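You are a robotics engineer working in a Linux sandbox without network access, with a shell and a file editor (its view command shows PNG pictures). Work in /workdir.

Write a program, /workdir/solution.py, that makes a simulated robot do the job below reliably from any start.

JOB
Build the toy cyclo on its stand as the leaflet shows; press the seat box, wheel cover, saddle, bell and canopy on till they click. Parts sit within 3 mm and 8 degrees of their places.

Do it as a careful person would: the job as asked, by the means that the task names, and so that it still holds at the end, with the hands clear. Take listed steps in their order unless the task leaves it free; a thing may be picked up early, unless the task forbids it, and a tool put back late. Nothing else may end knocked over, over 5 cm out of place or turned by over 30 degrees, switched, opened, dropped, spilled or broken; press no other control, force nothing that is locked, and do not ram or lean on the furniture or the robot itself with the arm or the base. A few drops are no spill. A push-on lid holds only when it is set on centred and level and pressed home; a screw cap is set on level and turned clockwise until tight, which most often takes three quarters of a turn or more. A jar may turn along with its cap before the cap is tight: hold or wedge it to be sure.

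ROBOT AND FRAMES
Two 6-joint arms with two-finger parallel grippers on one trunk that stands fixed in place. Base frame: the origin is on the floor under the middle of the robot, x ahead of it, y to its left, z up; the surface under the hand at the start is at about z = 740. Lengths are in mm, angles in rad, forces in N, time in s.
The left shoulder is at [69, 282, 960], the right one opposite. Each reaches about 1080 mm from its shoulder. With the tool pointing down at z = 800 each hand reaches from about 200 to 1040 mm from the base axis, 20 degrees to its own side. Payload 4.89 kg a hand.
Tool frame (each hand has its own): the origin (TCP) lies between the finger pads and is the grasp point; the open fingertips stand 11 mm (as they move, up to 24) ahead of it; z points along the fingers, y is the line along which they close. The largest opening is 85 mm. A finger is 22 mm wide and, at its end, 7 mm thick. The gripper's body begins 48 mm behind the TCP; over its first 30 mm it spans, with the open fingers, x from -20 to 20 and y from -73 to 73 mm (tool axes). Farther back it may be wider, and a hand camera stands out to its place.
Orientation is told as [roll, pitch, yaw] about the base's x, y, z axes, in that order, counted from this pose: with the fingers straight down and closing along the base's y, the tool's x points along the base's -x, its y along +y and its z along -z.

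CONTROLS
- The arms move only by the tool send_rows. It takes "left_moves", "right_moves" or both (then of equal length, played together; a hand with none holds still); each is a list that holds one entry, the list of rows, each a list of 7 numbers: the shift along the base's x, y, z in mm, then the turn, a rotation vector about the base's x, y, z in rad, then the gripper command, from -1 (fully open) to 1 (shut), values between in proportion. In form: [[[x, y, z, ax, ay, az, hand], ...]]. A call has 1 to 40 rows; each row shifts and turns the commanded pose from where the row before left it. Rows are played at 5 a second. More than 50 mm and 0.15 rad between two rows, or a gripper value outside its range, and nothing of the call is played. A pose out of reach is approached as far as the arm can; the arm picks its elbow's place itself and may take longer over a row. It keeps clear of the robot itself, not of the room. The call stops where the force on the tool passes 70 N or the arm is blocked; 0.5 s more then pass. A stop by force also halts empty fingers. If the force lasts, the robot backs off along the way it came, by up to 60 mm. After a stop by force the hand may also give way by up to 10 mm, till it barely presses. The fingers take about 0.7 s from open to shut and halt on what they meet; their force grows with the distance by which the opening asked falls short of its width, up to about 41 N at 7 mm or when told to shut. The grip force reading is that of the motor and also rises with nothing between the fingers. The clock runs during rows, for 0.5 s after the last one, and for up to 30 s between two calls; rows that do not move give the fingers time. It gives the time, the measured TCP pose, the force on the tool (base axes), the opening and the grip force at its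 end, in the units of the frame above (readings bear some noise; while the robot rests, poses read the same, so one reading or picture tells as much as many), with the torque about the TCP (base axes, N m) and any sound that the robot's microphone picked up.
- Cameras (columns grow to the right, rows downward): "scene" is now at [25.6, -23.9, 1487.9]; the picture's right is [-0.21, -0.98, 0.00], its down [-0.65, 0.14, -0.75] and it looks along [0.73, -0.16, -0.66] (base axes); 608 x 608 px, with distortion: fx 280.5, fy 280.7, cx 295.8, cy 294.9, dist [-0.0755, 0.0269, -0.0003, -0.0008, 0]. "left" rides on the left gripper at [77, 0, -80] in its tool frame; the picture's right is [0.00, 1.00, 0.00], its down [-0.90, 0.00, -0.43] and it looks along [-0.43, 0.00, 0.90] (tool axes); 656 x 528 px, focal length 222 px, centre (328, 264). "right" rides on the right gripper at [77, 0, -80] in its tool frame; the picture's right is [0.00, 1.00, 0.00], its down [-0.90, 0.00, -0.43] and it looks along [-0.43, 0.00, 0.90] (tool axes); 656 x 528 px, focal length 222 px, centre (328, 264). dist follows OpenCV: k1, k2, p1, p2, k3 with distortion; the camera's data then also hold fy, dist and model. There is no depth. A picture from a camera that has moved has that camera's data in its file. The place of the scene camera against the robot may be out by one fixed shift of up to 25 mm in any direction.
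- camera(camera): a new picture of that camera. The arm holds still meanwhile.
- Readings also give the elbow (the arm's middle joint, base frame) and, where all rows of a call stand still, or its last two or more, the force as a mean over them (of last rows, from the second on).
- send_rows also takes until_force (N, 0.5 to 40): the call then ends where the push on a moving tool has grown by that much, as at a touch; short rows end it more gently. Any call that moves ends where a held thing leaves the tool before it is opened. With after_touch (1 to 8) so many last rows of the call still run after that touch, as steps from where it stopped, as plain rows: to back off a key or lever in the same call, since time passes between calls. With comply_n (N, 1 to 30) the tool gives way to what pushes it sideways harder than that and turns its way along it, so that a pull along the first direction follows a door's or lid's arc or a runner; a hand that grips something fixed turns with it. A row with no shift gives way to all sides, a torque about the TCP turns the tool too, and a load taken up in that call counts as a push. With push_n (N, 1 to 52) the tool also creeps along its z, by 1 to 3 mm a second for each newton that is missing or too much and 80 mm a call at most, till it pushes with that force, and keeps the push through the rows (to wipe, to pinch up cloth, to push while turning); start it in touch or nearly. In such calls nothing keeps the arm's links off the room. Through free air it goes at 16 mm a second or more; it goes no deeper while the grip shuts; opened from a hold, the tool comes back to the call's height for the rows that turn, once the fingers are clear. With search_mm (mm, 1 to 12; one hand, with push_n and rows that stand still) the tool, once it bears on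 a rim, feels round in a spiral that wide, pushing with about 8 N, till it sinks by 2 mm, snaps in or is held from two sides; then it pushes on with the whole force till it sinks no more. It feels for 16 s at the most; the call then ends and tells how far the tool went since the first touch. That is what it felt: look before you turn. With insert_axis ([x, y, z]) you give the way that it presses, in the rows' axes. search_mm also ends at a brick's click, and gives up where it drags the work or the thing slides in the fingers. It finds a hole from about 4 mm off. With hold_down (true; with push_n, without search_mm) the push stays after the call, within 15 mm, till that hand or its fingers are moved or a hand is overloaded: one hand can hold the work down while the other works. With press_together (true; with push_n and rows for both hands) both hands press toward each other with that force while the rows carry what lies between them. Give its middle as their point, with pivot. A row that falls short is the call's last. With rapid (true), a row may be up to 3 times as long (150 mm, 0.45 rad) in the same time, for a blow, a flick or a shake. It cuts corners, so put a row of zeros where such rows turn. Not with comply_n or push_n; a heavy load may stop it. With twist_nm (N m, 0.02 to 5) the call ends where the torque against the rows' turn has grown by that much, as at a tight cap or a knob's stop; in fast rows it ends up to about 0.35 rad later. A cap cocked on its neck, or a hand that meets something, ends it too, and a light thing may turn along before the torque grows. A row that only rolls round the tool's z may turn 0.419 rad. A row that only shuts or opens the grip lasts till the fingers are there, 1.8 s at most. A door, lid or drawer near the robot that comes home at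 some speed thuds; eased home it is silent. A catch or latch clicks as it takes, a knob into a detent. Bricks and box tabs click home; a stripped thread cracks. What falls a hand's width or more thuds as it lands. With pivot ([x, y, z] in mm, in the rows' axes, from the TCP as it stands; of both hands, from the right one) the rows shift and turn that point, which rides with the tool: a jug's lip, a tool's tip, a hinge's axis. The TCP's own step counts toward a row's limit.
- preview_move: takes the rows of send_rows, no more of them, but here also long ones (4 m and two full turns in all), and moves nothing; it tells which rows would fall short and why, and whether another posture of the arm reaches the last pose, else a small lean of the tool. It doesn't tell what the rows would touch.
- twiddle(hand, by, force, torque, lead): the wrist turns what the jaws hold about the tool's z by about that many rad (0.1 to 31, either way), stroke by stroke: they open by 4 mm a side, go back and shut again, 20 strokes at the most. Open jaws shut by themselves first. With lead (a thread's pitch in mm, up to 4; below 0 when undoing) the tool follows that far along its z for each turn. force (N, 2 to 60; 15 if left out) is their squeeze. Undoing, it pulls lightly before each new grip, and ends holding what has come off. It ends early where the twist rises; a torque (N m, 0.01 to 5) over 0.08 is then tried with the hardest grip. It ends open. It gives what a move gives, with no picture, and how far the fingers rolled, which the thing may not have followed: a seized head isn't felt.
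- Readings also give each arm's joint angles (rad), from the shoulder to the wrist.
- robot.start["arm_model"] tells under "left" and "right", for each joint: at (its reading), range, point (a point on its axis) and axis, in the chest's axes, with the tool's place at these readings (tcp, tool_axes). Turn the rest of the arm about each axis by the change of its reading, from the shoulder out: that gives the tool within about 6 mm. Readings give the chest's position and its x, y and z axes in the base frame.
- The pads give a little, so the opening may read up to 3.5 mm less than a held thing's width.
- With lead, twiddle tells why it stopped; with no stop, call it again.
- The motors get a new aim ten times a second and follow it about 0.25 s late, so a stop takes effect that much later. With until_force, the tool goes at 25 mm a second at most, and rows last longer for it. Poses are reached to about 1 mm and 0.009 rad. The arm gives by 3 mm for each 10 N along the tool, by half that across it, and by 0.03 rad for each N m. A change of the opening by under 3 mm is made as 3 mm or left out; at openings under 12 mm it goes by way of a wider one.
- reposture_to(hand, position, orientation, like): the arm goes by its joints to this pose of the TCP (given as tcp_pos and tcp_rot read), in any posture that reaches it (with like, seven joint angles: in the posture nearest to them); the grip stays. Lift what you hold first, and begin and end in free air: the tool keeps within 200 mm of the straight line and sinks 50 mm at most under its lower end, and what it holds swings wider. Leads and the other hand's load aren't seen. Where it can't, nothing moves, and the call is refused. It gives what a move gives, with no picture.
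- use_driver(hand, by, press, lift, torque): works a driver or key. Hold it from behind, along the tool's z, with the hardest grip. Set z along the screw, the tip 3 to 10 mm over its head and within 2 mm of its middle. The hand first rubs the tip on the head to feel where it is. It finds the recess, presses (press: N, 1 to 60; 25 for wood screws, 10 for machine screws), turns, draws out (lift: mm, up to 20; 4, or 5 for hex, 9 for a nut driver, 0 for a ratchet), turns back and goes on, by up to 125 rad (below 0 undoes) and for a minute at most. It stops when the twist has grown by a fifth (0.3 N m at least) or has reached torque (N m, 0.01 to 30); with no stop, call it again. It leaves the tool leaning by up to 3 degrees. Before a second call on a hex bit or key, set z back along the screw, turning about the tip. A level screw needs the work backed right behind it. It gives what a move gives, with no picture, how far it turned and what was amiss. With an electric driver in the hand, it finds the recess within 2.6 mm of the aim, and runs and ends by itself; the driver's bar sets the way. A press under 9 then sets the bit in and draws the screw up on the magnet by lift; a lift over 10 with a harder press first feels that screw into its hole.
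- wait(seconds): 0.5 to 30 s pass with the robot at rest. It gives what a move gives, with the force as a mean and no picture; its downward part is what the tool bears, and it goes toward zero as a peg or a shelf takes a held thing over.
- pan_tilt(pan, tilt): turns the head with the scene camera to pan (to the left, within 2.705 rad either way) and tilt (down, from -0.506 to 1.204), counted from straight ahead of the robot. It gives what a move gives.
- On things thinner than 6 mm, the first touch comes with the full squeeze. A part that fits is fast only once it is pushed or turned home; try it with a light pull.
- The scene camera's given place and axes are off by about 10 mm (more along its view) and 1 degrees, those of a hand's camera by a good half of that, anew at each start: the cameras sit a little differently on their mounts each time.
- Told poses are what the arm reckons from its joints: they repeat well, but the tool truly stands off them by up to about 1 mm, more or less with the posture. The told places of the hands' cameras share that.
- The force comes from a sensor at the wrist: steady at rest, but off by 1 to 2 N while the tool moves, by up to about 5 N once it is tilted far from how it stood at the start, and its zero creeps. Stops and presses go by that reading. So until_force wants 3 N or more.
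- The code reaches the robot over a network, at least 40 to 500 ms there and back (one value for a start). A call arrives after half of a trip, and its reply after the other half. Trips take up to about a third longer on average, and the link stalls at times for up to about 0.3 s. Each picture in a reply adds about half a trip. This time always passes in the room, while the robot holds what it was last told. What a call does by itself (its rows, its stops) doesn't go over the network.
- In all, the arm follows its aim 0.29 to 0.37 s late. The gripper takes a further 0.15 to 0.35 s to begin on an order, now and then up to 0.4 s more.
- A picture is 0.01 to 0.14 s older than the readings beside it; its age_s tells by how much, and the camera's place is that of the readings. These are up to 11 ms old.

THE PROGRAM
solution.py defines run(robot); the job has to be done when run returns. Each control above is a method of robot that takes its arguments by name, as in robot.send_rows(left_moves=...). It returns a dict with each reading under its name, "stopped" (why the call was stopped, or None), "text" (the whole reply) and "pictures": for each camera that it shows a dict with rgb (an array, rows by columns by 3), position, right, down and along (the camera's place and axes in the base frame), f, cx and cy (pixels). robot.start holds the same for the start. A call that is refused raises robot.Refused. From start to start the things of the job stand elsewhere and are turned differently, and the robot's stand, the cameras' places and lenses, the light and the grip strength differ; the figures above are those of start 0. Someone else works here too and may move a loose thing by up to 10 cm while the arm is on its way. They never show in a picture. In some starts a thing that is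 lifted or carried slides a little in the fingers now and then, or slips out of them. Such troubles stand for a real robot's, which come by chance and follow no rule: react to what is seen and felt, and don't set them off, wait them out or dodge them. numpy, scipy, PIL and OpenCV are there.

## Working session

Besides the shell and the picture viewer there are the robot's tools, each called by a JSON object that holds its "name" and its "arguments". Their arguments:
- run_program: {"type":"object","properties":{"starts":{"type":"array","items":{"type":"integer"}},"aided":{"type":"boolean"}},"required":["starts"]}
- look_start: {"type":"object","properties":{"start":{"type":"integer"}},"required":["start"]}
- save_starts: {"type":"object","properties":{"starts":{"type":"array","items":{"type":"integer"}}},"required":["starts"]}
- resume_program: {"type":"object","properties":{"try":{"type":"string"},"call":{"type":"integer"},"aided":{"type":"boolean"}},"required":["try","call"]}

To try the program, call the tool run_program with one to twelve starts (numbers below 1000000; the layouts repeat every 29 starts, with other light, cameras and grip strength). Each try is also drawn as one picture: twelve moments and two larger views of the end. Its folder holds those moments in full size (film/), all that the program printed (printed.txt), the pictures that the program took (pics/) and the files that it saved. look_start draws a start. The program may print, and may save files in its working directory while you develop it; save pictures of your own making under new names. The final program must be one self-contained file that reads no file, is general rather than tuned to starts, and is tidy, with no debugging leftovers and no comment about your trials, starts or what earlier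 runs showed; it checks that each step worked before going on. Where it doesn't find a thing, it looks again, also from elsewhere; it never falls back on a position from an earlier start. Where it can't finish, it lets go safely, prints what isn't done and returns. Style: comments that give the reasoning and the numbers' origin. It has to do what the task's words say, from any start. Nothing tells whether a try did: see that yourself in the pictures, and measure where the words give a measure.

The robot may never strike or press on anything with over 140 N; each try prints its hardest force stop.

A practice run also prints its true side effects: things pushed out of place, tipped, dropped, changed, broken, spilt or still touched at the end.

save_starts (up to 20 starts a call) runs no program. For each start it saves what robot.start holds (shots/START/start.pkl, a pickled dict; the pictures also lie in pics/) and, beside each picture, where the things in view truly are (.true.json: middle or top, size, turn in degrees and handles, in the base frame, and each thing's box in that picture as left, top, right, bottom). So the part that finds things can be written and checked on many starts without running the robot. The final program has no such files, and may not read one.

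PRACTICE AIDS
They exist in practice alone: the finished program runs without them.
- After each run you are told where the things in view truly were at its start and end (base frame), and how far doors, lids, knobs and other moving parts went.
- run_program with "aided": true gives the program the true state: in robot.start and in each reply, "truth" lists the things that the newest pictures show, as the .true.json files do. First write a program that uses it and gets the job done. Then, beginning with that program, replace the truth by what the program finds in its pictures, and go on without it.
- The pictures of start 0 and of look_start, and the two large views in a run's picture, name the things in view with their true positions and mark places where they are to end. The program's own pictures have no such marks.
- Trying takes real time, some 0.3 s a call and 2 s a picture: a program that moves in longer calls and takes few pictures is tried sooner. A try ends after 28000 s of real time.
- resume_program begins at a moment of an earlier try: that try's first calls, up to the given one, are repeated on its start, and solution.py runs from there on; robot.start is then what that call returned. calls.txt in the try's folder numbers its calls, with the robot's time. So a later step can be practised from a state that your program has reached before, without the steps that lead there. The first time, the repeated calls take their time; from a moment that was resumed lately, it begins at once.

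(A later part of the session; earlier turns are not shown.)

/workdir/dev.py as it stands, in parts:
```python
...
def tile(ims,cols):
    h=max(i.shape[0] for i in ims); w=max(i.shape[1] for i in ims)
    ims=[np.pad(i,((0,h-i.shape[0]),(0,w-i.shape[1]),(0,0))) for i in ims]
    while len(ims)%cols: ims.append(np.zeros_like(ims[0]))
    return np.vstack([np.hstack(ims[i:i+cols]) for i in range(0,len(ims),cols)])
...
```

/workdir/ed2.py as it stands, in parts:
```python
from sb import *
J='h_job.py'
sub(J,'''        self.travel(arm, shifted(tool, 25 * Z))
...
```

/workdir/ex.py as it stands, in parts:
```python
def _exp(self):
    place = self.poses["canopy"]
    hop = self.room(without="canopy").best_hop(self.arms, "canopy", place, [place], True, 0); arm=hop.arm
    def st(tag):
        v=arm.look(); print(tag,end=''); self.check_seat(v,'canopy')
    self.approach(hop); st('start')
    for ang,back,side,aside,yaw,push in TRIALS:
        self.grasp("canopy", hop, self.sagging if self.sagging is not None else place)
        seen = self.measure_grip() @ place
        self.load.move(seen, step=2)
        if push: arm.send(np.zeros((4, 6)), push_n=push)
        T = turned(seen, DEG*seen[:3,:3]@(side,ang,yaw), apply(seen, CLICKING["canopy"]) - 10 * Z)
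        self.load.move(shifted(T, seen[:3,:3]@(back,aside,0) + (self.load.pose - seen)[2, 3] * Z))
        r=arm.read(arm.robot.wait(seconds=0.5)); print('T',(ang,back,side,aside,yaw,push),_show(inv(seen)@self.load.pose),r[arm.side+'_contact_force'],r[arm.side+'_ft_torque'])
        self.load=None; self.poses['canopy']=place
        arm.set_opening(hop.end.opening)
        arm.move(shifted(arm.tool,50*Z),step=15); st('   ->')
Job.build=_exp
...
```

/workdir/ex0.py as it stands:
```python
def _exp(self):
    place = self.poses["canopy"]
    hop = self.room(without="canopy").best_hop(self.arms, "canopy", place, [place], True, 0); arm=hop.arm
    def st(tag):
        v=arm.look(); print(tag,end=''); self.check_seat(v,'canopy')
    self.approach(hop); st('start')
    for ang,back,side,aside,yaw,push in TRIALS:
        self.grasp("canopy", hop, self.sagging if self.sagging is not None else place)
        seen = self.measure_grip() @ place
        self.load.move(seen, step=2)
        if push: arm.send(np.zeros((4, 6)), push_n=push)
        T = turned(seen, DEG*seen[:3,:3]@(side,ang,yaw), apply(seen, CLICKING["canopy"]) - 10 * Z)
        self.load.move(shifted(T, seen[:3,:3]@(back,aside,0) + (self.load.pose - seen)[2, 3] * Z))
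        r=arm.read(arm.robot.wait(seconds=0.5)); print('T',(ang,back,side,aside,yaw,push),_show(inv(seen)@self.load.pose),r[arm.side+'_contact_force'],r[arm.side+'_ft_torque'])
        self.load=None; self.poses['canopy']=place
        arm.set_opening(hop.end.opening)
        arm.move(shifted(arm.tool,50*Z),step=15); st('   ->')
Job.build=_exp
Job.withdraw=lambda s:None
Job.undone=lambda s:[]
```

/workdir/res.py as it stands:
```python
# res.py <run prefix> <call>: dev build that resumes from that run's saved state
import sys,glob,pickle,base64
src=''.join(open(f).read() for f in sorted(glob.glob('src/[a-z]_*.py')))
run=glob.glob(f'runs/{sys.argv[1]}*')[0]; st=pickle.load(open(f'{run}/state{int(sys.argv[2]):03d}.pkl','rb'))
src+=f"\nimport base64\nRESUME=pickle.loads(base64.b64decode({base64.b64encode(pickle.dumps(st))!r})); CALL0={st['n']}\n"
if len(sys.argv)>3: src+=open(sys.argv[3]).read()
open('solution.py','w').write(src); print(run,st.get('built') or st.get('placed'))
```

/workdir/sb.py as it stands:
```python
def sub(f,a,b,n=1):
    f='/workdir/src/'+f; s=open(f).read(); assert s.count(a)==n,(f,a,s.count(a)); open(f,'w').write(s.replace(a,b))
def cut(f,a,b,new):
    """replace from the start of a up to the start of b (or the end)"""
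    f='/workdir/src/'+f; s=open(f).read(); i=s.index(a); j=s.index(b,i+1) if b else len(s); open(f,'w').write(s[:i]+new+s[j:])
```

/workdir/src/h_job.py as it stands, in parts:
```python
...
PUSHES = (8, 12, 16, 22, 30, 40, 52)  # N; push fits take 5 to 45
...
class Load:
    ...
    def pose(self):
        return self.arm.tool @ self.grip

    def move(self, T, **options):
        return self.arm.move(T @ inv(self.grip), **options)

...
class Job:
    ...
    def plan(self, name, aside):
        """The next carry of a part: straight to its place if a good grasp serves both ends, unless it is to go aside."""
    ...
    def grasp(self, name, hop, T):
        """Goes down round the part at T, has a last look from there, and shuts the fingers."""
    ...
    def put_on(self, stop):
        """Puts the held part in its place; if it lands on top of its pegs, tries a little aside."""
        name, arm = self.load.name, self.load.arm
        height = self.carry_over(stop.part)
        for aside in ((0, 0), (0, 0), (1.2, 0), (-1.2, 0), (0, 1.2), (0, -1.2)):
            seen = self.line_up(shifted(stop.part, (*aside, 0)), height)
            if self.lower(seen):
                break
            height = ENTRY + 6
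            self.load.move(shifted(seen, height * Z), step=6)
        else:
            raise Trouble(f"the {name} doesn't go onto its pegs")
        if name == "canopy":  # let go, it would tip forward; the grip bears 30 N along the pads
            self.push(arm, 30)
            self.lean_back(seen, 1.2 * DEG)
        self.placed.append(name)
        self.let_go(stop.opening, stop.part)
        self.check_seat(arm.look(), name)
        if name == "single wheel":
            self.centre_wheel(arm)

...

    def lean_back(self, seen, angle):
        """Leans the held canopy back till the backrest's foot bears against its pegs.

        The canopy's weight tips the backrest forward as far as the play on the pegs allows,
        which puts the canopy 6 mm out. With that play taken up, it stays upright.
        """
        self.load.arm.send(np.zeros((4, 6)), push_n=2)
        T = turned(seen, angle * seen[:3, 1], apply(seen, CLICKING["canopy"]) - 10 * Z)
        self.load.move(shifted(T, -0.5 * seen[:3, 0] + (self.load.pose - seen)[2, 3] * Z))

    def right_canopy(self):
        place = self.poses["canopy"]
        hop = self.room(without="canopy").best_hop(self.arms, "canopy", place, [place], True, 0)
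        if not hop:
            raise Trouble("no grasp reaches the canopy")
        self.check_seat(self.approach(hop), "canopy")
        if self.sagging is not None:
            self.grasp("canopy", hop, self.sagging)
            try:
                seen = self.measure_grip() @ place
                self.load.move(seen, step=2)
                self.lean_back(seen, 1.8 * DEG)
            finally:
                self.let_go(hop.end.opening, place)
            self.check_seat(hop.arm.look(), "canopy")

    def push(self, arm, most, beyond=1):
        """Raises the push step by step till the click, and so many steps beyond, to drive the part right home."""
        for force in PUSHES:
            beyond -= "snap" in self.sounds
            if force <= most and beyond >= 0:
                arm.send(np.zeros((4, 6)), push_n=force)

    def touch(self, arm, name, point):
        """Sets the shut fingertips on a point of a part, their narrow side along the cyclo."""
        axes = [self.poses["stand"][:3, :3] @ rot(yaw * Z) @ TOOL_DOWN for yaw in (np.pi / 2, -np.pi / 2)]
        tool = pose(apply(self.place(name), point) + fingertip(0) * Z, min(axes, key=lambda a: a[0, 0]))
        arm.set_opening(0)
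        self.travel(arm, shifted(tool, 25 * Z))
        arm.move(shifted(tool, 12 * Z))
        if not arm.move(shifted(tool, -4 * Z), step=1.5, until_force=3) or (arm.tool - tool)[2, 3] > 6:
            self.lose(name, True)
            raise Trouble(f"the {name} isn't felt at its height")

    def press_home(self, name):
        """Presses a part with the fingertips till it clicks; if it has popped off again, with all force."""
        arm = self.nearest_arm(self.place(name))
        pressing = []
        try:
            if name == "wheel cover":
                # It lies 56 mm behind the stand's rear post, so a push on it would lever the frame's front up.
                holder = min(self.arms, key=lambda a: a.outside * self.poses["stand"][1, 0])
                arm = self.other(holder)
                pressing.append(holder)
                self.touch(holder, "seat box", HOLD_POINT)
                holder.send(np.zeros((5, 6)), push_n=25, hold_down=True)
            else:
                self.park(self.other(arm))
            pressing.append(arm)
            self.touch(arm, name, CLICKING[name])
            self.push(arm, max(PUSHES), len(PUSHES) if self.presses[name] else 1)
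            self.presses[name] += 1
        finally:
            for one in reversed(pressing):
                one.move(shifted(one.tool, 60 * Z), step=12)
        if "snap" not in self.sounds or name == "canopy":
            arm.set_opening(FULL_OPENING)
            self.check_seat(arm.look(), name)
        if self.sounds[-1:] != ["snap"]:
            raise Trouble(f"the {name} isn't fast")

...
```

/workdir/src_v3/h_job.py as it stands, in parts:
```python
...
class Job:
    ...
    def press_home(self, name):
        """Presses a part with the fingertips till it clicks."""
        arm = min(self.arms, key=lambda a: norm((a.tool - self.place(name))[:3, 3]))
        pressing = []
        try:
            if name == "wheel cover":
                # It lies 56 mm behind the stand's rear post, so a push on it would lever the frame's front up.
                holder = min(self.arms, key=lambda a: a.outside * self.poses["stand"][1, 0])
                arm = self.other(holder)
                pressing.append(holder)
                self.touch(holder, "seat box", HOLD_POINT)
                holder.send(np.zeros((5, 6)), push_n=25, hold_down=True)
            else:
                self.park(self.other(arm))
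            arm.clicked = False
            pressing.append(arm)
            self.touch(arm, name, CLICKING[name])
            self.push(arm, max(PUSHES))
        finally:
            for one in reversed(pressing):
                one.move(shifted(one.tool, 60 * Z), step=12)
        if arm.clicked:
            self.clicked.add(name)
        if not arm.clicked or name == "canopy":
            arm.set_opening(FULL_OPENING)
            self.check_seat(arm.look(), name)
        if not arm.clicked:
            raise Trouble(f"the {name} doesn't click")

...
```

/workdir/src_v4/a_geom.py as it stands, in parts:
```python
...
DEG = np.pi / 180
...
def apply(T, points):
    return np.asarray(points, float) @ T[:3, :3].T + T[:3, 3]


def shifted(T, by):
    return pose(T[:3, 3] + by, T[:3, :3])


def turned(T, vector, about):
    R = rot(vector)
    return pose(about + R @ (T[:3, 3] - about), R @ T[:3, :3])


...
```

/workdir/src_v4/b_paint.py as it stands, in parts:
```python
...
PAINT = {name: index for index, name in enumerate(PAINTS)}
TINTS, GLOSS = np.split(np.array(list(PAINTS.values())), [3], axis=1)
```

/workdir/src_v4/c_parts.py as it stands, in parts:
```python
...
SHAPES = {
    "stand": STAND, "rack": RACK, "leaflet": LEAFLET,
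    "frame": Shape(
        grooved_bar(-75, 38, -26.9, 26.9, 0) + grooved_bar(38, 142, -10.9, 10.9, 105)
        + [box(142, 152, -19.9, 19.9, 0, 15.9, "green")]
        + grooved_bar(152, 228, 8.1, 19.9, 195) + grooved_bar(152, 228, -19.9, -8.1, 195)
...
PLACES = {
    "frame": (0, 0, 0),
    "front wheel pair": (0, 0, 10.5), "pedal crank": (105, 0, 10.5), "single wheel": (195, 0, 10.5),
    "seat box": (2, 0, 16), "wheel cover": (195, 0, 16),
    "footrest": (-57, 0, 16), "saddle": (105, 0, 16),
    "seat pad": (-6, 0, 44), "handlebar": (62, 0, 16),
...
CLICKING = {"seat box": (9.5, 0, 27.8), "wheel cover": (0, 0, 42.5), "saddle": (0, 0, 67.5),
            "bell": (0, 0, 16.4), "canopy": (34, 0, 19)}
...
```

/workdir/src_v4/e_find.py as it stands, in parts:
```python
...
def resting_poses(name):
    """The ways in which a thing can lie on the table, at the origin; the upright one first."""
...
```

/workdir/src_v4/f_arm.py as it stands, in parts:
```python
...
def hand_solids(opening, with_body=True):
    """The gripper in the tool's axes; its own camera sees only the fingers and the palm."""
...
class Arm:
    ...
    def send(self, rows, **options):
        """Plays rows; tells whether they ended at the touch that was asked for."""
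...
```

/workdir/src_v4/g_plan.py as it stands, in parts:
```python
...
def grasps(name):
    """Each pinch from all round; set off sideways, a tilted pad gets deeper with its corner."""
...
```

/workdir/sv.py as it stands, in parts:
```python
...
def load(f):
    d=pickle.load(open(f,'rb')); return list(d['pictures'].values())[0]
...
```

```bash
cd /workdir && cat $(ls -d runs/* | tail -1)/printed.txt | cut -c1-200
```

```text
start   [385] seat canopy [-6.16 -0.07 -3.  ] [ 0.44 -5.08  0.06] sup 0.97/436
T (1.5, 0, 0, 0, 3, 2) [-0.1 -1.4  0.2] [-0.1  1.3  2.2] [0.1, 0.0, 3.0] [-0.25, 0.08, -0.48]
   ->   [396] seat canopy [-1.87 -1.   -0.92] [-0.08 -0.98  0.94] sup 0.96/466
   [400] grip [ 1.49 -0.87  0.29] [ 0.12 -0.26 -0.84] shift [-0.41 -0.73  0.35] sup 0.87/227 of 484
T (1.5, 0, 0, 0, -3, 2) [-0.2  1.2  0.3] [-0.3  1.2 -2.1] [0.0, 1.6, 3.1] [-0.07, 0.12, 0.51]
   ->   [407] seat canopy [-4.54 -0.04 -1.97] [ 0.16 -2.81 -0.39] sup 0.95/454
T (0, 0, 0, 0, 3, 2) [-0.3 -1.7 -0.7] [-0.1 -0.1  2.1] [-0.2, 1.4, 2.7] [0.1, 0.01, -0.47]
   ->   [418] seat canopy [-0.4  -1.35 -0.51] [ 0.39 -0.37  1.42] sup 0.93/610
T (0, 0, 0, 0, -3, 2) [-0.3  1.4 -0.3] [-0.   0.  -2.2] [1.1, 2.1, 2.8] [0.05, 0.08, 0.56]
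   ->   [429] seat canopy [-0.89 -0.19 -0.64] [ 0.34 -0.8  -1.04] sup 0.92/596
T (1.5, 0, 0, 0, 2, 2) [ 0.7 -0.7  0.4] [0.1 1.2 1.2] [-0.1, -0.6, 3.6] [-0.2, 0.22, -0.23]
   ->   [440] seat canopy [-6.48 -0.11 -2.8 ] [ 0.18 -3.77  0.07] sup 0.95/494
T (1.5, 0, 0, 0, -2, 2) [ 0.1  0.8 -0.3] [-0.2  1.1 -1.3] [-0.8, -0.4, 3.4] [-0.23, 0.27, 0.41]
   ->   [451] seat canopy [-2.67  0.18 -1.4 ] [ 0.02 -1.99 -0.67] sup 0.95/490
T (1.5, 0, 0, 0, 4, 2) [ 0.2 -1.6  0.3] [-0.   0.9  2.2] [-1.3, 1.4, 3.0] [-0.2, 0.28, -0.73]
   ->   [462] seat canopy [-3.5  -0.37 -1.65] [-0.03 -2.41  0.62] sup 0.95/465
T (1.5, 0, 0, 0, -4, 2) [-0.3  1.6 -0.1] [ 0.1  1.2 -2.5] [0.8, 1.8, 2.5] [-0.24, -0.11, 0.96]
   ->   [473] seat canopy [-0.47 -0.05 -0.31] [ 0.18 -0.07 -1.18] sup 0.94/588
T (1.5, 0, 0, 0, 3, 0) [ 0.5 -1.4  0.3] [0.2 1.2 1.9] [-1.0, 0.5, 0.3] [-0.29, 0.3, -0.48]
   ->   [483] seat canopy [-6.42 -0.07 -2.7 ] [-0.05 -3.89  0.05] sup 0.96/490
T (1.5, 0, 0, 0, -3, 0) [0.2 1.6 0.6] [-0.2  1.1 -2.1] [-0.3, -0.1, 0.0] [-0.28, -0.02, 0.65]
   ->   [493] seat canopy [-6.4  -0.22 -2.78] [ 0.2  -4.39 -0.01] sup 0.95/479
T (2.5, 0, 0, 0, 3, 2) [ 0.4 -1.8  0.3] [-0.1  2.1  2.4] [-0.2, -0.9, 3.1] [-0.36, 0.15, -0.38]
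   ->   [504] seat canopy [-2.39 -1.04 -1.21] [-0.06 -1.82  0.82] sup 0.95/485
   [508] grip [ 2.96 -0.67  0.71] [ 0.03 -0.59 -0.73] shift [-0.39  0.1   0.27] sup 0.87/281 of 608
T (2.5, 0, 0, 0, -3, 2) [0.5 1.4 0.5] [-0.2  1.9 -1.9] [0.2, 1.7, 3.4] [-0.13, 0.11, 0.7]
   ->   [515] seat canopy [-6.48 -0.19 -2.76] [ 0.15 -4.29 -0.01] sup 0.96/469
T (1.5, 0, 1.5, 0, 3, 2) [ 0.  -1.9 -0.6] [1.1 1.1 2.2] [-1.2, 0.5, 3.4] [-0.23, 0.52, -0.4]
   ->   [526] seat canopy [-0.92 -0.87 -0.36] [ 0.14 -0.22  1.19] sup 0.96/602
   [530] grip [ 1.09 -1.12  0.2 ] [ 0.05 -0.19 -0.75] shift [0.04 0.13 0.47] sup 0.90/237 of 477
T (1.5, 0, -1.5, 0, 3, 2) [-0.1 -1.1  0.2] [-0.6  1.1  2.2] [1.7, 0.8, 3.5] [-0.11, -0.21, -0.45]
   ->   [537] seat canopy [-0.75 -0.85 -0.39] [ 0.12 -0.07  1.23] sup 0.95/590
   [541] grip [ 0.97 -1.46  0.38] [ 0.24 -0.17 -1.3 ] shift [-0.25  0.1   0.26] sup 0.91/241 of 480
T (0.7, 0, 0, 0, 3, 4) [-0.4 -1.1 -0.4] [0.1 0.4 2.1] [-1.0, 1.7, 4.2] [-0.06, 0.23, -0.31]
   ->   [548] seat canopy [-0.4 -0.9 -0.4] [ 0.27 -0.3   1.36] sup 0.95/603
T (0.7, 0, 0, 0, -3, 4) [-0.2  1.1 -0.3] [-0.2  0.4 -2. ] [-1.6, 1.7, 4.4] [-0.11, 0.45, 0.61]
   ->   [559] seat canopy [-0.73  0.43 -0.35] [ 0.34 -0.33 -1.05] sup 0.94/595
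T (1.5, 0, 0, 0, 3, 2) [-0.2 -1.7 -0. ] [0.1 1.1 2.2] [0.0, 1.3, 2.8] [-0.18, 0.01, -0.46]
   ->   [570] seat canopy [-1.62 -1.14 -1.1 ] [-0.1  -1.51  1.  ] sup 0.96/472
   [574] grip [ 1.97 -1.12  0.68] [ 0.13 -0.55 -1.35] shift [-0.19  0.08  0.05] sup 0.88/291 of 606
T (1.5, 0, 0, 0, 3, 2) [-0.  -1.7  0.6] [0.4 1.3 2.2] [0.2, 1.0, 0.3] [-0.12, 0.17, -0.35]
   ->   [581] seat canopy [-1.56 -0.71 -0.87] [ 0.13 -0.77  1.05] sup 0.96/477
The cyclo is built.
calls 581 sim 1235s real 397s off: ['canopy [-1.4  2.2 -0.5] tilt 1']
```

```bash
cd /workdir && sed -i "s|arm.move(shifted(arm.tool,50\*Z),step=15); st('   ->')|arm.move(shifted(arm.tool,50*Z),step=15); st('   ->')\n        if push==4.1:\n            for _ in range(4): arm.read(arm.robot.wait(seconds=30))\n            st('   120s')|" ex0.py && (cat ex0.py; echo "TRIALS=[(0,0,0,0,3,4.1),(0,0,0,0,-3,4.1),(0,0,0,0,3,4),(0,0,0,0,-3,4),(0,0,0,0,3,4),(0,0,0,0,-3,4),(-0.7,0,0,0,3,4),(-0.7,0,0,0,-3,4),(0,0,0,0,3.5,6),(0,0,0,0,-3.5,6),(0,1,0,0,3,4),(0,-1,0,0,-3,4)]") > ex.py; python3 res.py 020_start59 381 ex.py
```

```text
runs/020_start59 ['frame', 'front wheel pair', 'pedal crank', 'single wheel', 'seat box', 'wheel cover', 'footrest', 'saddle', 'seat pad', 'handlebar', 'bell', 'backrest', 'canopy']
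```

{"name": "resume_program", "arguments": {"try": "020_start59", "call": 381, "aided": true}}

```text
start 59: the program ran to its end; ended at 1377 s after 146 calls; force stops 0; side effects: none; picture: runs/030_start59/film.png
truly, at the start (base frame, mm): cyclo frame middle [593.0, 361.0, 753.0], turned -63.0 degrees; front wheel pair middle [865.0, 374.0, 786.0], turned -90.0 degrees; pedal crank middle [675.0, 376.0, 786.0], turned -90.0 degrees; single wheel middle [760.0, 376.0, 786.0], turned -90.0 degrees; footrest middle [788.0, -229.0, 760.0], turned -151.0 degrees; handlebar middle [765.0, -341.0, 784.0], turned -89.0 degrees; seat pad middle [831.0, -445.0, 748.0], turned -149.0 degrees; backrest middle [946.0, -349.0, 784.0], turned 0.0 degrees; seat box middle [687.0, -480.0, 759.0], turned 24.0 degrees; wheel cover middle [897.0, 18.0, 761.0], turned -20.0 degrees; saddle middle [574.0, -230.0, 753.0], turned 1.0 degrees; bell middle [684.0, -197.0, 748.0], turned 101.0 degrees; canopy middle [911.0, 199.0, 749.0], turned -93.0 degrees
truly, at the end (base frame, mm): cyclo frame middle [720.0, 5.0, 797.0], turned -90.0 degrees; front wheel pair middle [720.0, 82.0, 795.0], turned -90.0 degrees; pedal crank middle [720.0, -24.0, 795.0], turned 90.0 degrees; single wheel middle [719.0, -114.0, 795.0], turned -90.0 degrees; footrest middle [721.0, 142.0, 820.0], turned -90.0 degrees; handlebar middle [720.0, 19.0, 844.0], turned 90.0 degrees; seat pad middle [720.0, 87.0, 836.0], turned 0.0 degrees; backrest middle [720.0, 55.0, 872.0], turned -92.0 degrees; seat box middle [720.0, 80.0, 819.0], turned -90.0 degrees; wheel cover middle [719.0, -113.0, 821.0], turned -90.0 degrees; saddle middle [720.0, -21.0, 834.0], turned -90.0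 degrees; bell middle [720.0, 19.0, 888.0], turned -170.0 degrees; canopy middle [721.0, 87.0, 918.0], turned -92.0 degrees; leaflet middle [1082.0, 101.0, 873.0], turned -93.0 degrees
start   [385] seat canopy [-6.28 -0.08 -2.71] [ 0.26 -4.12  0.12] sup 0.96/405
T (0, 0, 0, 0, 3, 4.1) [-0.3 -1.1 -0.4] [0.1 0.1 1.9] [0.6, 1.4, 3.8] [-0.13, -0.01, -0.42]
   ->   [396] seat canopy [-0.71 -1.16 -0.52] [ 0.19 -0.5   1.27] sup 0.93/607
   120s   [401] seat canopy [-0.68 -1.16 -0.54] [ 0.21 -0.49  1.26] sup 0.93/607
T (0, 0, 0, 0, -3, 4.1) [-0.6  1.2 -0.6] [ 0.   0.2 -1.8] [-0.4, 2.3, 4.8] [0.2, 0.35, 0.54]
   ->   [412] seat canopy [-0.38  0.57 -0.52] [ 0.36 -0.44 -1.07] sup 0.93/607
   120s   [417] seat canopy [-0.43  0.5  -0.51] [ 0.39 -0.32 -1.07] sup 0.93/606
T (0, 0, 0, 0, 3, 4) [-0.2 -1.  -0.2] [-0.2  0.3  2. ] [-0.6, 3.4, 5.0] [0.02, -0.07, -0.5]
   ->   [428] seat canopy [-1.28 -1.12 -0.74] [ 0.21 -0.82  1.17] sup 0.95/601
T (0, 0, 0, 0, -3, 4) [-0.7  1.2 -0.4] [-0.   0.1 -1.9] [-0.5, 3.0, 4.8] [0.14, 0.31, 0.61]
   ->   [439] seat canopy [-0.52  0.37 -0.46] [ 0.38 -0.37 -1.06] sup 0.93/609
T (0, 0, 0, 0, 3, 4) [-0.6 -1.1 -0.2] [0.  0.2 2. ] [0.5, 3.0, 4.5] [0.07, 0.08, -0.39]
   ->   [450] seat canopy [-1.33 -0.69 -0.61] [ 0.29 -0.72  1.16] sup 0.95/607
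T (0, 0, 0, 0, -3, 4) [-0.6  1.1 -0.3] [-0.1  0.2 -1.7] [-1.1, 2.1, 2.8] [0.07, 0.35, 0.48]
   ->   [461] seat canopy [-0.89  0.47 -0.4 ] [ 0.1  -0.4  -1.04] sup 0.94/593
T (-0.7, 0, 0, 0, 3, 4) [-0.4 -1.3 -0.6] [-0.1 -0.5  1.8] [-1.0, 3.5, 4.6] [0.0, 0.26, -0.42]
   ->   [472] seat canopy [-1.32 -0.74 -0.66] [-0.03 -0.66  1.12] sup 0.94/605
T (-0.7, 0, 0, 0, -3, 4) [-0.6  1.  -0.9] [-0.3 -0.3 -2. ] [-2.9, 3.5, 4.9] [0.32, 0.29, 0.69]
   ->   [483] seat canopy [-0.67  0.27 -0.52] [ 0.54 -0.62 -1.03] sup 0.93/608
T (0, 0, 0, 0, 3.5, 6) [-0.1 -1.7 -0.2] [-0.   0.1  2.2] [-0.8, 2.9, 6.7] [-0.02, 0.34, -0.57]
   ->   [494] seat canopy [-0.62 -1.09 -0.55] [ 0.27 -0.53  1.34] sup 0.93/609
T (0, 0, 0, 0, -3.5, 6) [-0.4  1.7 -0.4] [-0.3  0.2 -2.1] [-1.7, 2.7, 4.8] [-0.03, 0.17, 0.71]
   ->   [505] seat canopy [-0.86  0.16 -0.5 ] [ 0.31 -0.42 -1.  ] sup 0.94/596
T (0, 1, 0, 0, 3, 4) [-0.1 -0.8 -0.4] [0.1 0.1 1.9] [1.3, 5.3, 3.3] [0.3, -0.18, -0.55]
   ->   [516] seat canopy [-6.43 -0.3  -2.77] [-0.04 -4.05  0.13] sup 0.94/469
T (0, -1, 0, 0, -3, 4) [-0.5  1.1 -0.4] [ 0.1  0.  -1.9] [0.3, 0.1, 4.2] [-0.21, 0.33, 0.7]
   ->   [527] seat canopy [-0.38  0.35 -0.37] [ 0.45 -0.29 -1.1 ] sup 0.91/605
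The cyclo is built.
calls 527 sim 1376s real 371s off: ['single wheel [-1.6 -0.8  0.6] tilt 15', 'wheel cover [-1.6  0.2 -0.2] tilt 0']
```

```bash
cd /workdir && grep -v grip $(ls -d runs/* | tail -1)/printed.txt | cut -c1-200; cat runs/020_start68/printed.txt | cut -c1-200 | tail -32 | head -14;  cat runs/020_start62/printed.txt | cut -c1-200 | tail -50 | head -24
```

```text
start   [385] seat canopy [-6.28 -0.08 -2.71] [ 0.26 -4.12  0.12] sup 0.96/405
T (0, 0, 0, 0, 3, 4.1) [-0.3 -1.1 -0.4] [0.1 0.1 1.9] [0.6, 1.4, 3.8] [-0.13, -0.01, -0.42]
   ->   [396] seat canopy [-0.71 -1.16 -0.52] [ 0.19 -0.5   1.27] sup 0.93/607
   120s   [401] seat canopy [-0.68 -1.16 -0.54] [ 0.21 -0.49  1.26] sup 0.93/607
T (0, 0, 0, 0, -3, 4.1) [-0.6  1.2 -0.6] [ 0.   0.2 -1.8] [-0.4, 2.3, 4.8] [0.2, 0.35, 0.54]
   ->   [412] seat canopy [-0.38  0.57 -0.52] [ 0.36 -0.44 -1.07] sup 0.93/607
   120s   [417] seat canopy [-0.43  0.5  -0.51] [ 0.39 -0.32 -1.07] sup 0.93/606
T (0, 0, 0, 0, 3, 4) [-0.2 -1.  -0.2] [-0.2  0.3  2. ] [-0.6, 3.4, 5.0] [0.02, -0.07, -0.5]
   ->   [428] seat canopy [-1.28 -1.12 -0.74] [ 0.21 -0.82  1.17] sup 0.95/601
T (0, 0, 0, 0, -3, 4) [-0.7  1.2 -0.4] [-0.   0.1 -1.9] [-0.5, 3.0, 4.8] [0.14, 0.31, 0.61]
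   ->   [439] seat canopy [-0.52  0.37 -0.46] [ 0.38 -0.37 -1.06] sup 0.93/609
T (0, 0, 0, 0, 3, 4) [-0.6 -1.1 -0.2] [0.  0.2 2. ] [0.5, 3.0, 4.5] [0.07, 0.08, -0.39]
   ->   [450] seat canopy [-1.33 -0.69 -0.61] [ 0.29 -0.72  1.16] sup 0.95/607
T (0, 0, 0, 0, -3, 4) [-0.6  1.1 -0.3] [-0.1  0.2 -1.7] [-1.1, 2.1, 2.8] [0.07, 0.35, 0.48]
   ->   [461] seat canopy [-0.89  0.47 -0.4 ] [ 0.1  -0.4  -1.04] sup 0.94/593
T (-0.7, 0, 0, 0, 3, 4) [-0.4 -1.3 -0.6] [-0.1 -0.5  1.8] [-1.0, 3.5, 4.6] [0.0, 0.26, -0.42]
   ->   [472] seat canopy [-1.32 -0.74 -0.66] [-0.03 -0.66  1.12] sup 0.94/605
T (-0.7, 0, 0, 0, -3, 4) [-0.6  1.  -0.9] [-0.3 -0.3 -2. ] [-2.9, 3.5, 4.9] [0.32, 0.29, 0.69]
   ->   [483] seat canopy [-0.67  0.27 -0.52] [ 0.54 -0.62 -1.03] sup 0.93/608
T (0, 0, 0, 0, 3.5, 6) [-0.1 -1.7 -0.2] [-0.   0.1  2.2] [-0.8, 2.9, 6.7] [-0.02, 0.34, -0.57]
   ->   [494] seat canopy [-0.62 -1.09 -0.55] [ 0.27 -0.53  1.34] sup 0.93/609
T (0, 0, 0, 0, -3.5, 6) [-0.4  1.7 -0.4] [-0.3  0.2 -2.1] [-1.7, 2.7, 4.8] [-0.03, 0.17, 0.71]
   ->   [505] seat canopy [-0.86  0.16 -0.5 ] [ 0.31 -0.42 -1.  ] sup 0.94/596
T (0, 1, 0, 0, 3, 4) [-0.1 -0.8 -0.4] [0.1 0.1 1.9] [1.3, 5.3, 3.3] [0.3, -0.18, -0.55]
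   ->   [516] seat canopy [-6.43 -0.3  -2.77] [-0.04 -4.05  0.13] sup 0.94/469
T (0, -1, 0, 0, -3, 4) [-0.5  1.1 -0.4] [ 0.1  0.  -1.9] [0.3, 0.1, 4.2] [-0.21, 0.33, 0.7]
   ->   [527] seat canopy [-0.38  0.35 -0.37] [ 0.45 -0.29 -1.1 ] sup 0.91/605
The cyclo is built.
calls 527 sim 1376s real 371s off: ['single wheel [-1.6 -0.8  0.6] tilt 15', 'wheel cover [-1.6  0.2 -0.2] tilt 0']
   mounts ['[ 1.5 -0.6  3.1] [-0.2  0.1 -0.2]', '[ 1.2 -0.8 -2.2] [-0.3  0.5  0.3]'] stand [719.7  72.2 740.1] [ -0.    0.1 -90. ]
[28] frame: left FINAL w=21.8 open 42/42 tilt 0/0 cost 1.5 at [643. 201.] (1.2s)
[47] front wheel pair: left FINAL w=9.3 open 29/29 tilt 15/0 cost 1.4 at [865. 324.] (0.8s)
[68] pedal crank: left FINAL w=36 open 56/56 tilt 15/0 cost 2.1 at [675. 325.] (2.4s)
[87] single wheel: left FINAL w=9.3 open 29/29 tilt 15/0 cost 2.2 at [760. 325.] (2.1s)
   [107] seat single wheel [-0.58  0.32  0.7 ] [ 1.62 -0.06 -0.87] sup 0.32/84
[107] seat box: right FINAL w=67.6 open 85/82 tilt 7/7 cost 2.2 at [ 941. -188.] (1.0s)
   HEARD 135 snap 22
[137] wheel cover: right FINAL w=46.8 open 67/67 tilt 0/0 cost 1.0 at [546. -82.] (0.3s)
   HEARD 169 snap 22
[172] footrest: right FINAL w=53.6 open 74/74 tilt 0/0 cost 1.5 at [ 905. -322.] (0.1s)
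saddle: no grasp reaches the saddle
   [198] find saddle (3 views, 6t, 3s) area 0.91 edges 0.68/267 [ 631.2 -234.4  752.4] [  89.8  -11.  -173.4] mid [ 629. -201.  752.] {'centre': [630.0, -201.0, 753.0], 'yaw': -173.0, 'tilt': 90}
saddle: no grasp reaches the saddle
   mounts ['[-1.9  7.4  4.2] [-0.1 -0.3  0.2]', '[0.4 1.  6.3] [-0.2  0.5  0.3]'] stand [669.8  72.4 739.9] [ -0.  -0. -90.]
[28] frame: left FINAL w=21.8 open 42/42 tilt 0/0 cost 1.5 at [559. 149.] (2.5s)
[47] front wheel pair: left FINAL w=9.3 open 29/29 tilt 15/0 cost 1.4 at [815. 325.] (0.6s)
   [60] SLID [ 0.87 -0.39  3.41] [ 0.13 -3.5   0.13] shift [-0.14  0.12  0.18] sup 0.65/70 0.71/90 0.73/95 0.71/92 of 339
   [68] seat front wheel pair [ 0.43  0.24 -1.71] [-1.15 -0.12 -0.2 ] sup 0.73/311
[68] pedal crank: left FINAL w=36 open 56/56 tilt 15/0 cost 2.0 at [624. 326.] (2.2s)
[87] single wheel: left FINAL w=9.3 open 29/29 tilt 15/0 cost 2.2 at [710. 326.] (1.7s)
[107] seat box: right FINAL w=67.6 open 85/82 tilt 0/0 cost 1.5 at [ 578. -420.] (0.5s)
   [127] seat seat box [0.26 0.88 1.25] [0.38 0.07 0.02] sup 0.67/132
   HEARD 132 snap 8
[134] wheel cover: right FINAL w=46.8 open 67/67 tilt 0/0 cost 1.0 at [ 540. -180.] (0.2s)
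   [145] SLID [-0.68 -0.29  6.78] [ 0.16 -0.33 -0.21] shift [ 0.24 -0.5   0.33] sup 0.45/12 0.74/54 0.12/-46 0.76/56 0.77/58 of 135
   [150] touch 4 N at [-0.61  0.07  5.92]
   HEARD 168 snap 30
[171] footrest: right FINAL w=53.6 open 61/74 tilt 0/0 cost 2.1 at [ 766. -105.] (2.9s)
   [189] touch 4 N at [-0.29 -0.04  9.58]
[193] saddle: right via [480.  -22.8 740. ] [ 0.  0. 90.] w=43.2 open 63/63 tilt 46/45 cost 7.2 at [ 861. -120.] (1.7s)
[210] saddle: right FINAL w=43.2 open 63/63 tilt 0/0 cost 0.9 at [480. -23.] (0.2s)
   HEARD 236 snap 12
[238] seat pad: right FINAL w=49.6 open 70/64 tilt 0/0 cost 1.3 at [ 729. -295.] (0.6s)
   [249] SLID [-1.4   0.12  4.73] [-0.05  0.13 -0.05] shift [ 0.4  -0.53 -0.37] sup 0.50/-2 0.80/5 0.37/-14 0.08/-20 0.57/-9 of 13
[257] handlebar: right FINAL w=19.8 open 40/40 tilt 0/0 cost 2.0 at [ 835. -316.] (1.1s)
   HEARD 268 thud 
   STOP 268 stopped in row 27 (right hand): the held thing left the tool; the commanded pose is now the measured [ 834.7 -316.7  768.4] [-0.  -0.3 92.5]
```

```bash
cd /workdir && python3 - <<'E'
from sb import *
cut('h_job.py','    def lean_back(','    def right_canopy','''    def wedge_backrest(self, seen):
        """Twists the held canopy, so that the backrest's foot wedges between its two pegs.

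        Left loose, the backrest tips forward under the canopy's weight, by the 4 degrees that its
        play allows, and that puts the canopy 6 mm out. The play takes up 1 degree of the twist,
        and the arm's give the rest.
        """
        self.load.arm.send(np.zeros((4, 6)), push_n=4)
        T = turned(seen, -3 * DEG * Z, apply(seen, CLICKING["canopy"]))
        self.load.move(shifted(T, -0.6 * seen[:3, 0] + (self.load.pose - seen)[2, 3] * Z))

''')
sub('h_job.py','self.lean_back(seen, 1.2 * DEG)','self.wedge_backrest(seen)')
sub('h_job.py','self.lean_back(seen, 1.8 * DEG)','self.wedge_backrest(seen)')
cut('h_job.py','    def push(','    def touch(','''    def has_snapped(self):
        return self.sounds[-1:] == ["snap"]

    def push(self, arm, most):
        """Raises the push step by step till the click."""
        for force in PUSHES:
            if force <= most and not self.has_snapped():
                arm.send(np.zeros((4, 6)), push_n=force)

''')
sub('h_job.py','''            self.push(arm, max(PUSHES), len(PUSHES) if self.presses[name] else 1)
''','''            self.push(arm, max(PUSHES))
            if self.presses[name]:
                arm.send(np.zeros((4, 6)), push_n=max(PUSHES))
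''')
sub('h_job.py','''        if self.sounds[-1:] != ["snap"]:
''','''        if not self.has_snapped():
''')
E
cat t8.py; grep -n "no grasp" -B3 runs/020_start62/printed.txt | head -20 | cut -c1-200;  grep -n "no grasp" -B3 runs/020_start67/printed.txt | head -20 | cut -c1-200; ls runs/020_start62/state* runs/020_start68/state* runs/020_start67/state* | xargs -n1 basename | tr '\n' ' '
```

```text
# offline planning on survey data
from dev import *
class R: pass
res=pickle.load(open('fit8.pkl','rb'))
for s in map(int,sys.argv[1:]):
    r=R(); r.start=pickle.load(open('shots/3/start.pkl','rb')); j=Job(r)
    if not os.path.exists(f'poses{s}.pkl'):
        views,te=survey(s)
        for v,m in zip(views,res[s][1]): v.mount=m
        C=j.canvases(views)
        for n in ("stand",)+SEARCH_ORDER: assert j.recognise(C,n),n
        pickle.dump(j.poses,open(f'poses{s}.pkl','wb'))
    j.poses=pickle.load(open(f'poses{s}.pkl','rb'))
    j.table = ConvexHull(j.room().points[:, :2]).equations
    print(s,end=':')
    for m in PLACES:
        for _ in range(8):
            t=time.time(); e=j.hemmed_in(); n=e or m; h=j.plan(n,bool(e)); tl = lambda s: round(np.degrees(np.arccos(-(s.part @ h.grasp.tool)[2, 2])))
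            if e or not h.final or h.cost>2.5: print(f" {n[:8]} {h.arm.side[0]}{' ASIDE' if e else '' if h.final else ' VIA'} w{h.grasp.width:.0f} t{tl(h.start)}/{tl(h.end)} c{h.cost:.1f} {time.time()-t:.0f}s",end='|',flush=True)
            j.poses[n]=h.end.part
            if h.final: break
        j.placed.append(m)
    print()
24-   STOP 268 stopped in row 27 (right hand): the held thing left the tool; the commanded pose is now the measured [ 834.7 -316.7  768.4] [-0.  -0.3 92.5]
25-handlebar: stopped in row 27 (right hand): the held thing left the tool; the commanded pose is now the measured one
26-   [277] find handlebar (3 views, 4t, 4s) area 0.70 edges 0.70/331 [ 826.7 -197.5  750.2] [-132.    89.4  -96.2] mid [ 863. -171.  750.] {'centre': [863.0, -171.0, 750.0], 'yaw': -144.0, 'tilt': 90
27:handlebar: no grasp reaches the handlebar
28-   [284] find handlebar (3 views, 4t, 3s) area 0.67 edges 0.66/368 [ 826.9 -197.7  750.2] [-128.4   89.3  -92.6] mid [ 863. -171.  750.] {'centre': [863.0, -171.0, 750.0], 'yaw': -144.0, 'tilt': 90
29:handlebar: no grasp reaches the handlebar
30-   [291] find handlebar (3 views, 4t, 4s) area 0.67 edges 0.66/369 [ 827.  -197.6  750.4] [-141.7   89.1 -105.9] mid [ 863. -171.  750.] {'centre': [863.0, -171.0, 750.0], 'yaw': -144.0, 'tilt': 90
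31:handlebar: no grasp reaches the handlebar
32-   [298] find handlebar (3 views, 4t, 4s) area 0.68 edges 0.64/370 [ 826.9 -197.6  750.1] [-104.1   89.   -68.2] mid [ 863. -171.  750.] {'centre': [863.0, -171.0, 750.0], 'yaw': -144.0, 'tilt': 90
33:handlebar: no grasp reaches the handlebar
34-   [305] find handlebar (3 views, 4t, 5s) area 0.68 edges 0.64/368 [ 827.  -197.7  749.9] [-142.2   89.8 -106.3] mid [ 863. -172.  750.] {'centre': [863.0, -171.0, 750.0], 'yaw': -144.0, 'tilt': 90
35:handlebar: no grasp reaches the handlebar
36-   [312] find handlebar (3 views, 4t, 4s) area 0.68 edges 0.67/367 [ 826.8 -197.5  750.2] [-126.3   89.4  -90.4] mid [ 863. -171.  750.] {'centre': [863.0, -171.0, 750.0], 'yaw': -144.0, 'tilt': 90
37:handlebar: no grasp reaches the handlebar
38-   [319] find handlebar (3 views, 4t, 5s) area 0.67 edges 0.64/377 [ 826.8 -197.6  750.4] [133.9 -89.2  82. ] mid [ 863. -171.  750.] {'centre': [863.0, -171.0, 750.0], 'yaw': -144.0, 'tilt': 90}
39:handlebar: no grasp reaches the handlebar
16-   HEARD 176 pop 
17-wheel cover: the wheel cover isn't fast
18-   HEARD 191 snap 30
19:footrest: no grasp reaches the footrest
20-   [203] find footrest (3 views, 7t, 5s) area 0.75 edges 0.76/205 [ 769.5 -303.3  740. ] [   0.3    0.5 -109.4] mid [ 771. -300.  760.] {'centre': [771.0, -300.0, 760.0], 'yaw': -109.0, 'tilt': 0}
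21:footrest: no grasp reaches the footrest
22-   [210] find footrest (3 views, 7t, 7s) area 0.78 edges 0.75/206 [ 769.7 -303.3  739.8] [   0.5    0.4 -109.4] mid [ 771. -300.  760.] {'centre': [771.0, -300.0, 760.0], 'yaw': -109.0, 'tilt': 0}
23:footrest: no grasp reaches the footrest
state028.pkl state047.pkl state068.pkl state087.pkl state107.pkl state127.pkl state134.pkl state154.pkl state171.pkl state193.pkl state210.pkl state230.pkl state238.pkl state257.pkl state270.pkl state277.pkl state284.pkl state291.pkl state298.pkl state305.pkl state312.pkl state319.pkl state028.pkl state048.pkl state067.pkl state085.pkl state106.pkl state135.pkl state142.pkl state160.pkl state177.pkl state195.pkl state203.pkl state210.pkl state217.pkl state241.pkl state257.pkl state260.pkl state276.pkl state295.pkl state305.pkl state324.pkl state344.pkl state363.pkl state370.pkl state388.pkl state414.pkl state427.pkl state028.pkl state047.pkl state068.pkl state087.pkl state107.pkl state127.pkl state137.pkl state156.pkl state172.pkl state191.pkl state198.pkl state205.pkl state212.pkl state219.pkl state226.pkl state233.pkl state240.pkl 
```

```bash
cd /workdir && cat > tv.py <<'E'
# top view of a state: tv.py run call [part]
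from dev import *
class R: pass
def job(run,n):
    r=R(); r.start=pickle.load(open('shots/3/start.pkl','rb')); j=Job(r)
    st=pickle.load(open(glob.glob(f'runs/{run}*')[0]+f'/state{n:03d}.pkl','rb'))
    for k in ('poses','table','placed','clicked','sagging','lost','handicap','presses'): setattr(j,k,st[k])
    return j
def top(P,centre,half=160,size=560,hands=()):
    im=np.full((size,size,3),235,'u1'); s=size/(2*half)
    px=lambda p:np.c_[size/2-(p[:,1]-centre[1])*s,size/2-(p[:,0]-centre[0])*s].astype(np.int32)
    items=[(apply(T,so.corners),so.paint) for n,T in P.items() for so in SHAPES[n].solids]
    for c,paint in sorted(items,key=lambda c:c[0][:,2].max()):
        t=TINTS[PAINT[paint]]; b=np.exp(t[0])*200; col=np.clip([b*np.exp(-t[1]/3-2*t[2]/3),b*np.exp(-t[1]/3+t[2]/3),b*np.exp(2*t[1]/3+t[2]/3)],0,255)
        h=cv2.convexHull(px(c)); cv2.fillConvexPoly(im,h,col.tolist()); cv2.polylines(im,[h],True,(60,60,60))
    for T,op in hands:
        for so in hand_solids(round(op),False): cv2.polylines(im,[cv2.convexHull(px(apply(T,so.corners)))],True,(255,0,255))
    return im
if __name__=='__main__':
    ims=[]
    for a in sys.argv[1:]:
        run,n,part=a.split(','); j=job(run,int(n)); ims.append(top(j.poses,apply(j.poses[part],SHAPES[part].middle)))
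    cv2.imwrite('v/a.png',tile(ims,3))
E
rm -f v/a.png; python3 tv.py 020_start62,277,handlebar 020_start68,198,saddle 020_start67,203,footrest
```

```text
Traceback (most recent call last):
  File "/workdir/tv.py", line 22, in <module>
    run,n,part=a.split(','); j=job(run,int(n)); ims.append(top(j.poses,apply(j.poses[part],SHAPES[part].middle)))
                                                                             ~~~~~~~^^^^^^
KeyError: 'handlebar'
```

View /workdir/v/a.png

```text
The path /workdir/v/a.png does not exist. Please provide a valid path.
```

```bash
cd /workdir && cat > t17.py <<'E'
from tv import *
def E(p,e): return pose(p,Rotation.from_euler('xyz',e,degrees=True).as_matrix())
cases=[('020_start62',277,'handlebar',E([826.7,-197.5,750.2],[-132,89.4,-96.2])),('020_start68',198,'saddle',E([631.2,-234.4,752.4],[89.8,-11,-173.4])),('020_start67',203,'footrest',E([769.5,-303.3,740],[0.3,0.5,-109.4]))]
if __name__=='__main__':
    ims=[]
    for run,n,part,T in cases:
        j=job(run,n); j.poses[part]=T; j.lost={}; hands=[]
        t=time.time()
        try:
            h=j.plan(part,False); hands=[(h.start.part@h.grasp.tool,h.start.opening)]; print(part,h.arm.side,h.final,h.grasp.width,h.cost,time.time()-t)
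        except Trouble as e: print(e,time.time()-t)
        j.poses[part]=T
        ims.append(top(j.poses,apply(T,SHAPES[part].middle),hands=hands))
    cv2.imwrite('v/a.png',tile(ims,3))
E
rm -f v/a.png; python3 t17.py
```

```text
no grasp reaches the handlebar 0.32146596908569336
no grasp reaches the saddle 3.1661720275878906
no grasp reaches the footrest 1.38824462890625
```

View /workdir/v/a.png

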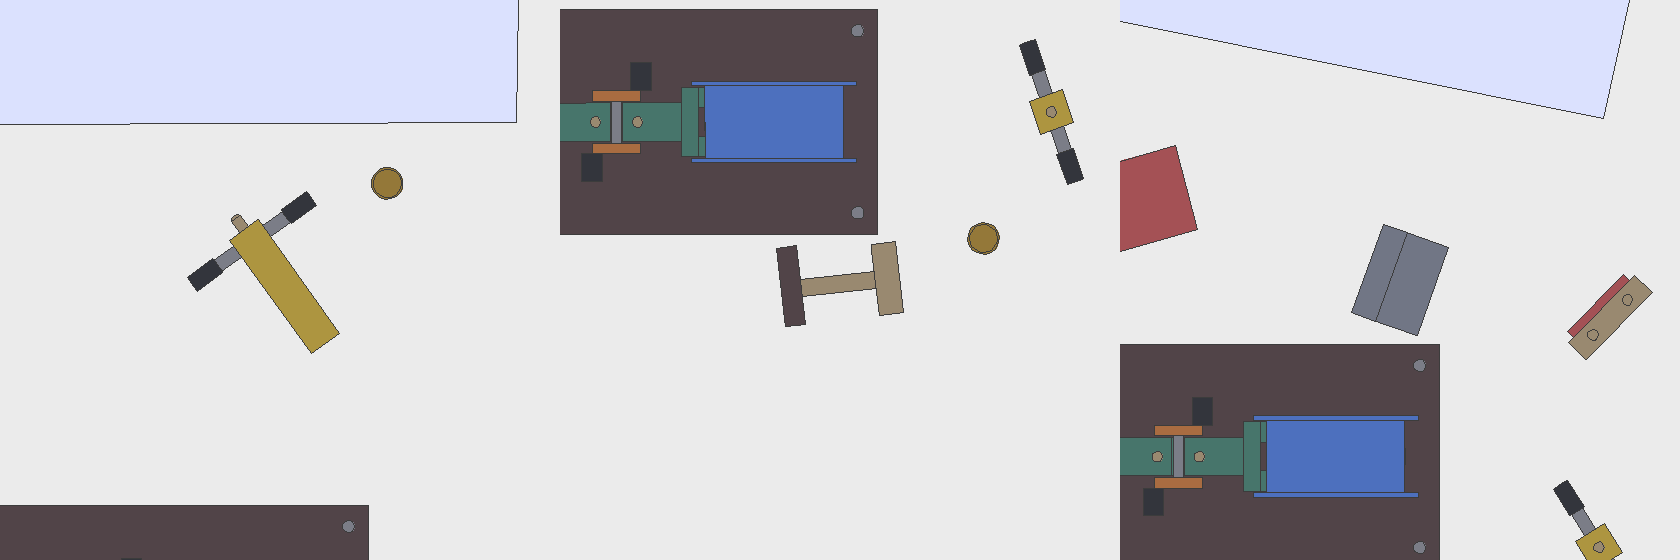

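```bash
cd /workdir && ls shots | tr '\n' ' '; ls shots/3 shots/3/pics; python3 - <<'E'
import json,glob,pickle
L={}
for s in range(29):
    te={}
    for f in glob.glob(f'/workdir/shots/{s}/pics/*.true.json'):
        d=json.load(open(f)); d=d if isinstance(d,list) else d.get('things',d)
        for t in d: te[t['name']]=t
    L[s]=te; print(s,len(te),end='; ')
print(te.get('saddle'))
pickle.dump(L,open('/workdir/layouts.pkl','wb'))
E
python3 - <<'E'
from dev import *
for n in PLACES:
    print(n,len(grasps(n)),[ (np.round(T[2,:3],2).tolist(), round(apply(T,SHAPES[n].corners)[:,2].max()-740)) for T in resting_poses(n)])
E
```

```text
0 1 10 11 12 13 14 15 16 17 18 19 2 20 21 22 23 24 25 26 27 28 3 4 5 6 7 8 9 shots/3:
pics
start.pkl

shots/3/pics:
000_left.json
000_left.png
000_left.true.json
000_right.json
000_right.png
000_right.true.json
000_scene.json
000_scene.png
000_scene.true.json
0 13; 1 13; 2 14; 3 14; 4 13; 5 13; 6 13; 7 13; 8 13; 9 14; 10 13; 11 13; 12 13; 13 13; 14 13; 15 13; 16 13; 17 13; 18 13; 19 13; 20 13; 21 13; 22 13; 23 13; 24 13; 25 13; 26 13; 27 13; 28 13; {'name': 'saddle', 'centre': [446.0, -260.0, 753.0], 'size': [44.0, 30.0, 68.0], 'yaw': -175.0, 'tilt': 90, 'foot_top_z': [734.0, 772.0], 'box': [77, 114, 140, 147]}
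frame 1152 [([0.0, 0.0, 1.0], 26), ([-0.0, 0.0, -1.0], 26), ([-0.04, -1.0, -0.0], 58), ([-0.04, 1.0, -0.0], 58), ([1.0, 0.0, 0.0], 303), ([-1.0, 0.0, 0.0], 303)]
front wheel pair 5184 [([0.0, 0.0, 1.0], 80), ([-0.0, -1.0, 0.0], 112)]
pedal crank 4032 [([0.0, 0.0, 1.0], 28), ([-0.2, 0.0, -0.98], 28), ([0.56, 0.0, 0.83], 28), ([-0.99, 0.16, 0.0], 33), ([-0.58, 0.81, 0.0], 45)]
single wheel 4320 [([0.0, 0.0, 1.0], 80), ([-0.27, 0.92, -0.27], 39)]
seat box 1152 [([0.0, 0.0, 1.0], 38), ([-0.02, 0.0, -1.0], 38), ([0.0, 1.0, 0.0], 54), ([-0.0, -1.0, 0.0], 54), ([-1.0, 0.0, 0.0], 68), ([1.0, 0.0, 0.0], 68), ([-0.9, 0.0, -0.44], 73)]
wheel cover 576 [([0.0, 0.0, 1.0], 43), ([0.06, 0.0, -1.0], 45), ([0.0, 1.0, 0.0], 47)]
footrest 864 [([0.0, 0.0, 1.0], 40), ([-0.57, 0.0, -0.82], 31), ([0.98, 0.0, 0.21], 34), ([-1.0, 0.0, 0.0], 40), ([0.0, 1.0, 0.0], 54), ([-0.0, -1.0, 0.0], 54), ([0.54, 0.0, -0.84], 53)]
saddle 2016 [([0.0, 0.0, 1.0], 68), ([0.0, 1.0, 0.08], 30), ([-0.0, -1.0, 0.08], 30), ([-1.0, 0.0, 0.01], 43), ([1.0, 0.0, 0.09], 44), ([-0.0, 0.0, -1.0], 68)]
seat pad 1152 [([0.0, 0.0, 1.0], 17), ([-0.0, 0.0, -1.0], 17), ([1.0, 0.0, 0.0], 50)]
handlebar 1152 [([0.0, 0.0, 1.0], 89), ([1.0, 0.0, 0.0], 20), ([0.0, 0.9, 0.43], 80), ([0.0, 0.29, -0.96], 89)]
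bell 5184 [([0.0, 0.0, 1.0], 16), ([-0.0, 0.0, -1.0], 16), ([-0.87, -0.5, -0.0], 18)]
backrest 1152 [([0.0, 0.0, 1.0], 89), ([-1.0, 0.0, 0.0], 19), ([1.0, 0.0, 0.0], 19), ([-0.0, -1.0, 0.0], 54), ([0.0, 1.0, 0.0], 54), ([-0.0, 0.0, -1.0], 89)]
canopy 1152 [([0.0, 0.0, 1.0], 19), ([-0.0, 0.0, -1.0], 19), ([-0.0, -1.0, 0.01], 54), ([0.0, 1.0, 0.01], 54), ([-1.0, 0.0, 0.0], 82), ([1.0, 0.0, 0.0], 82)]
```

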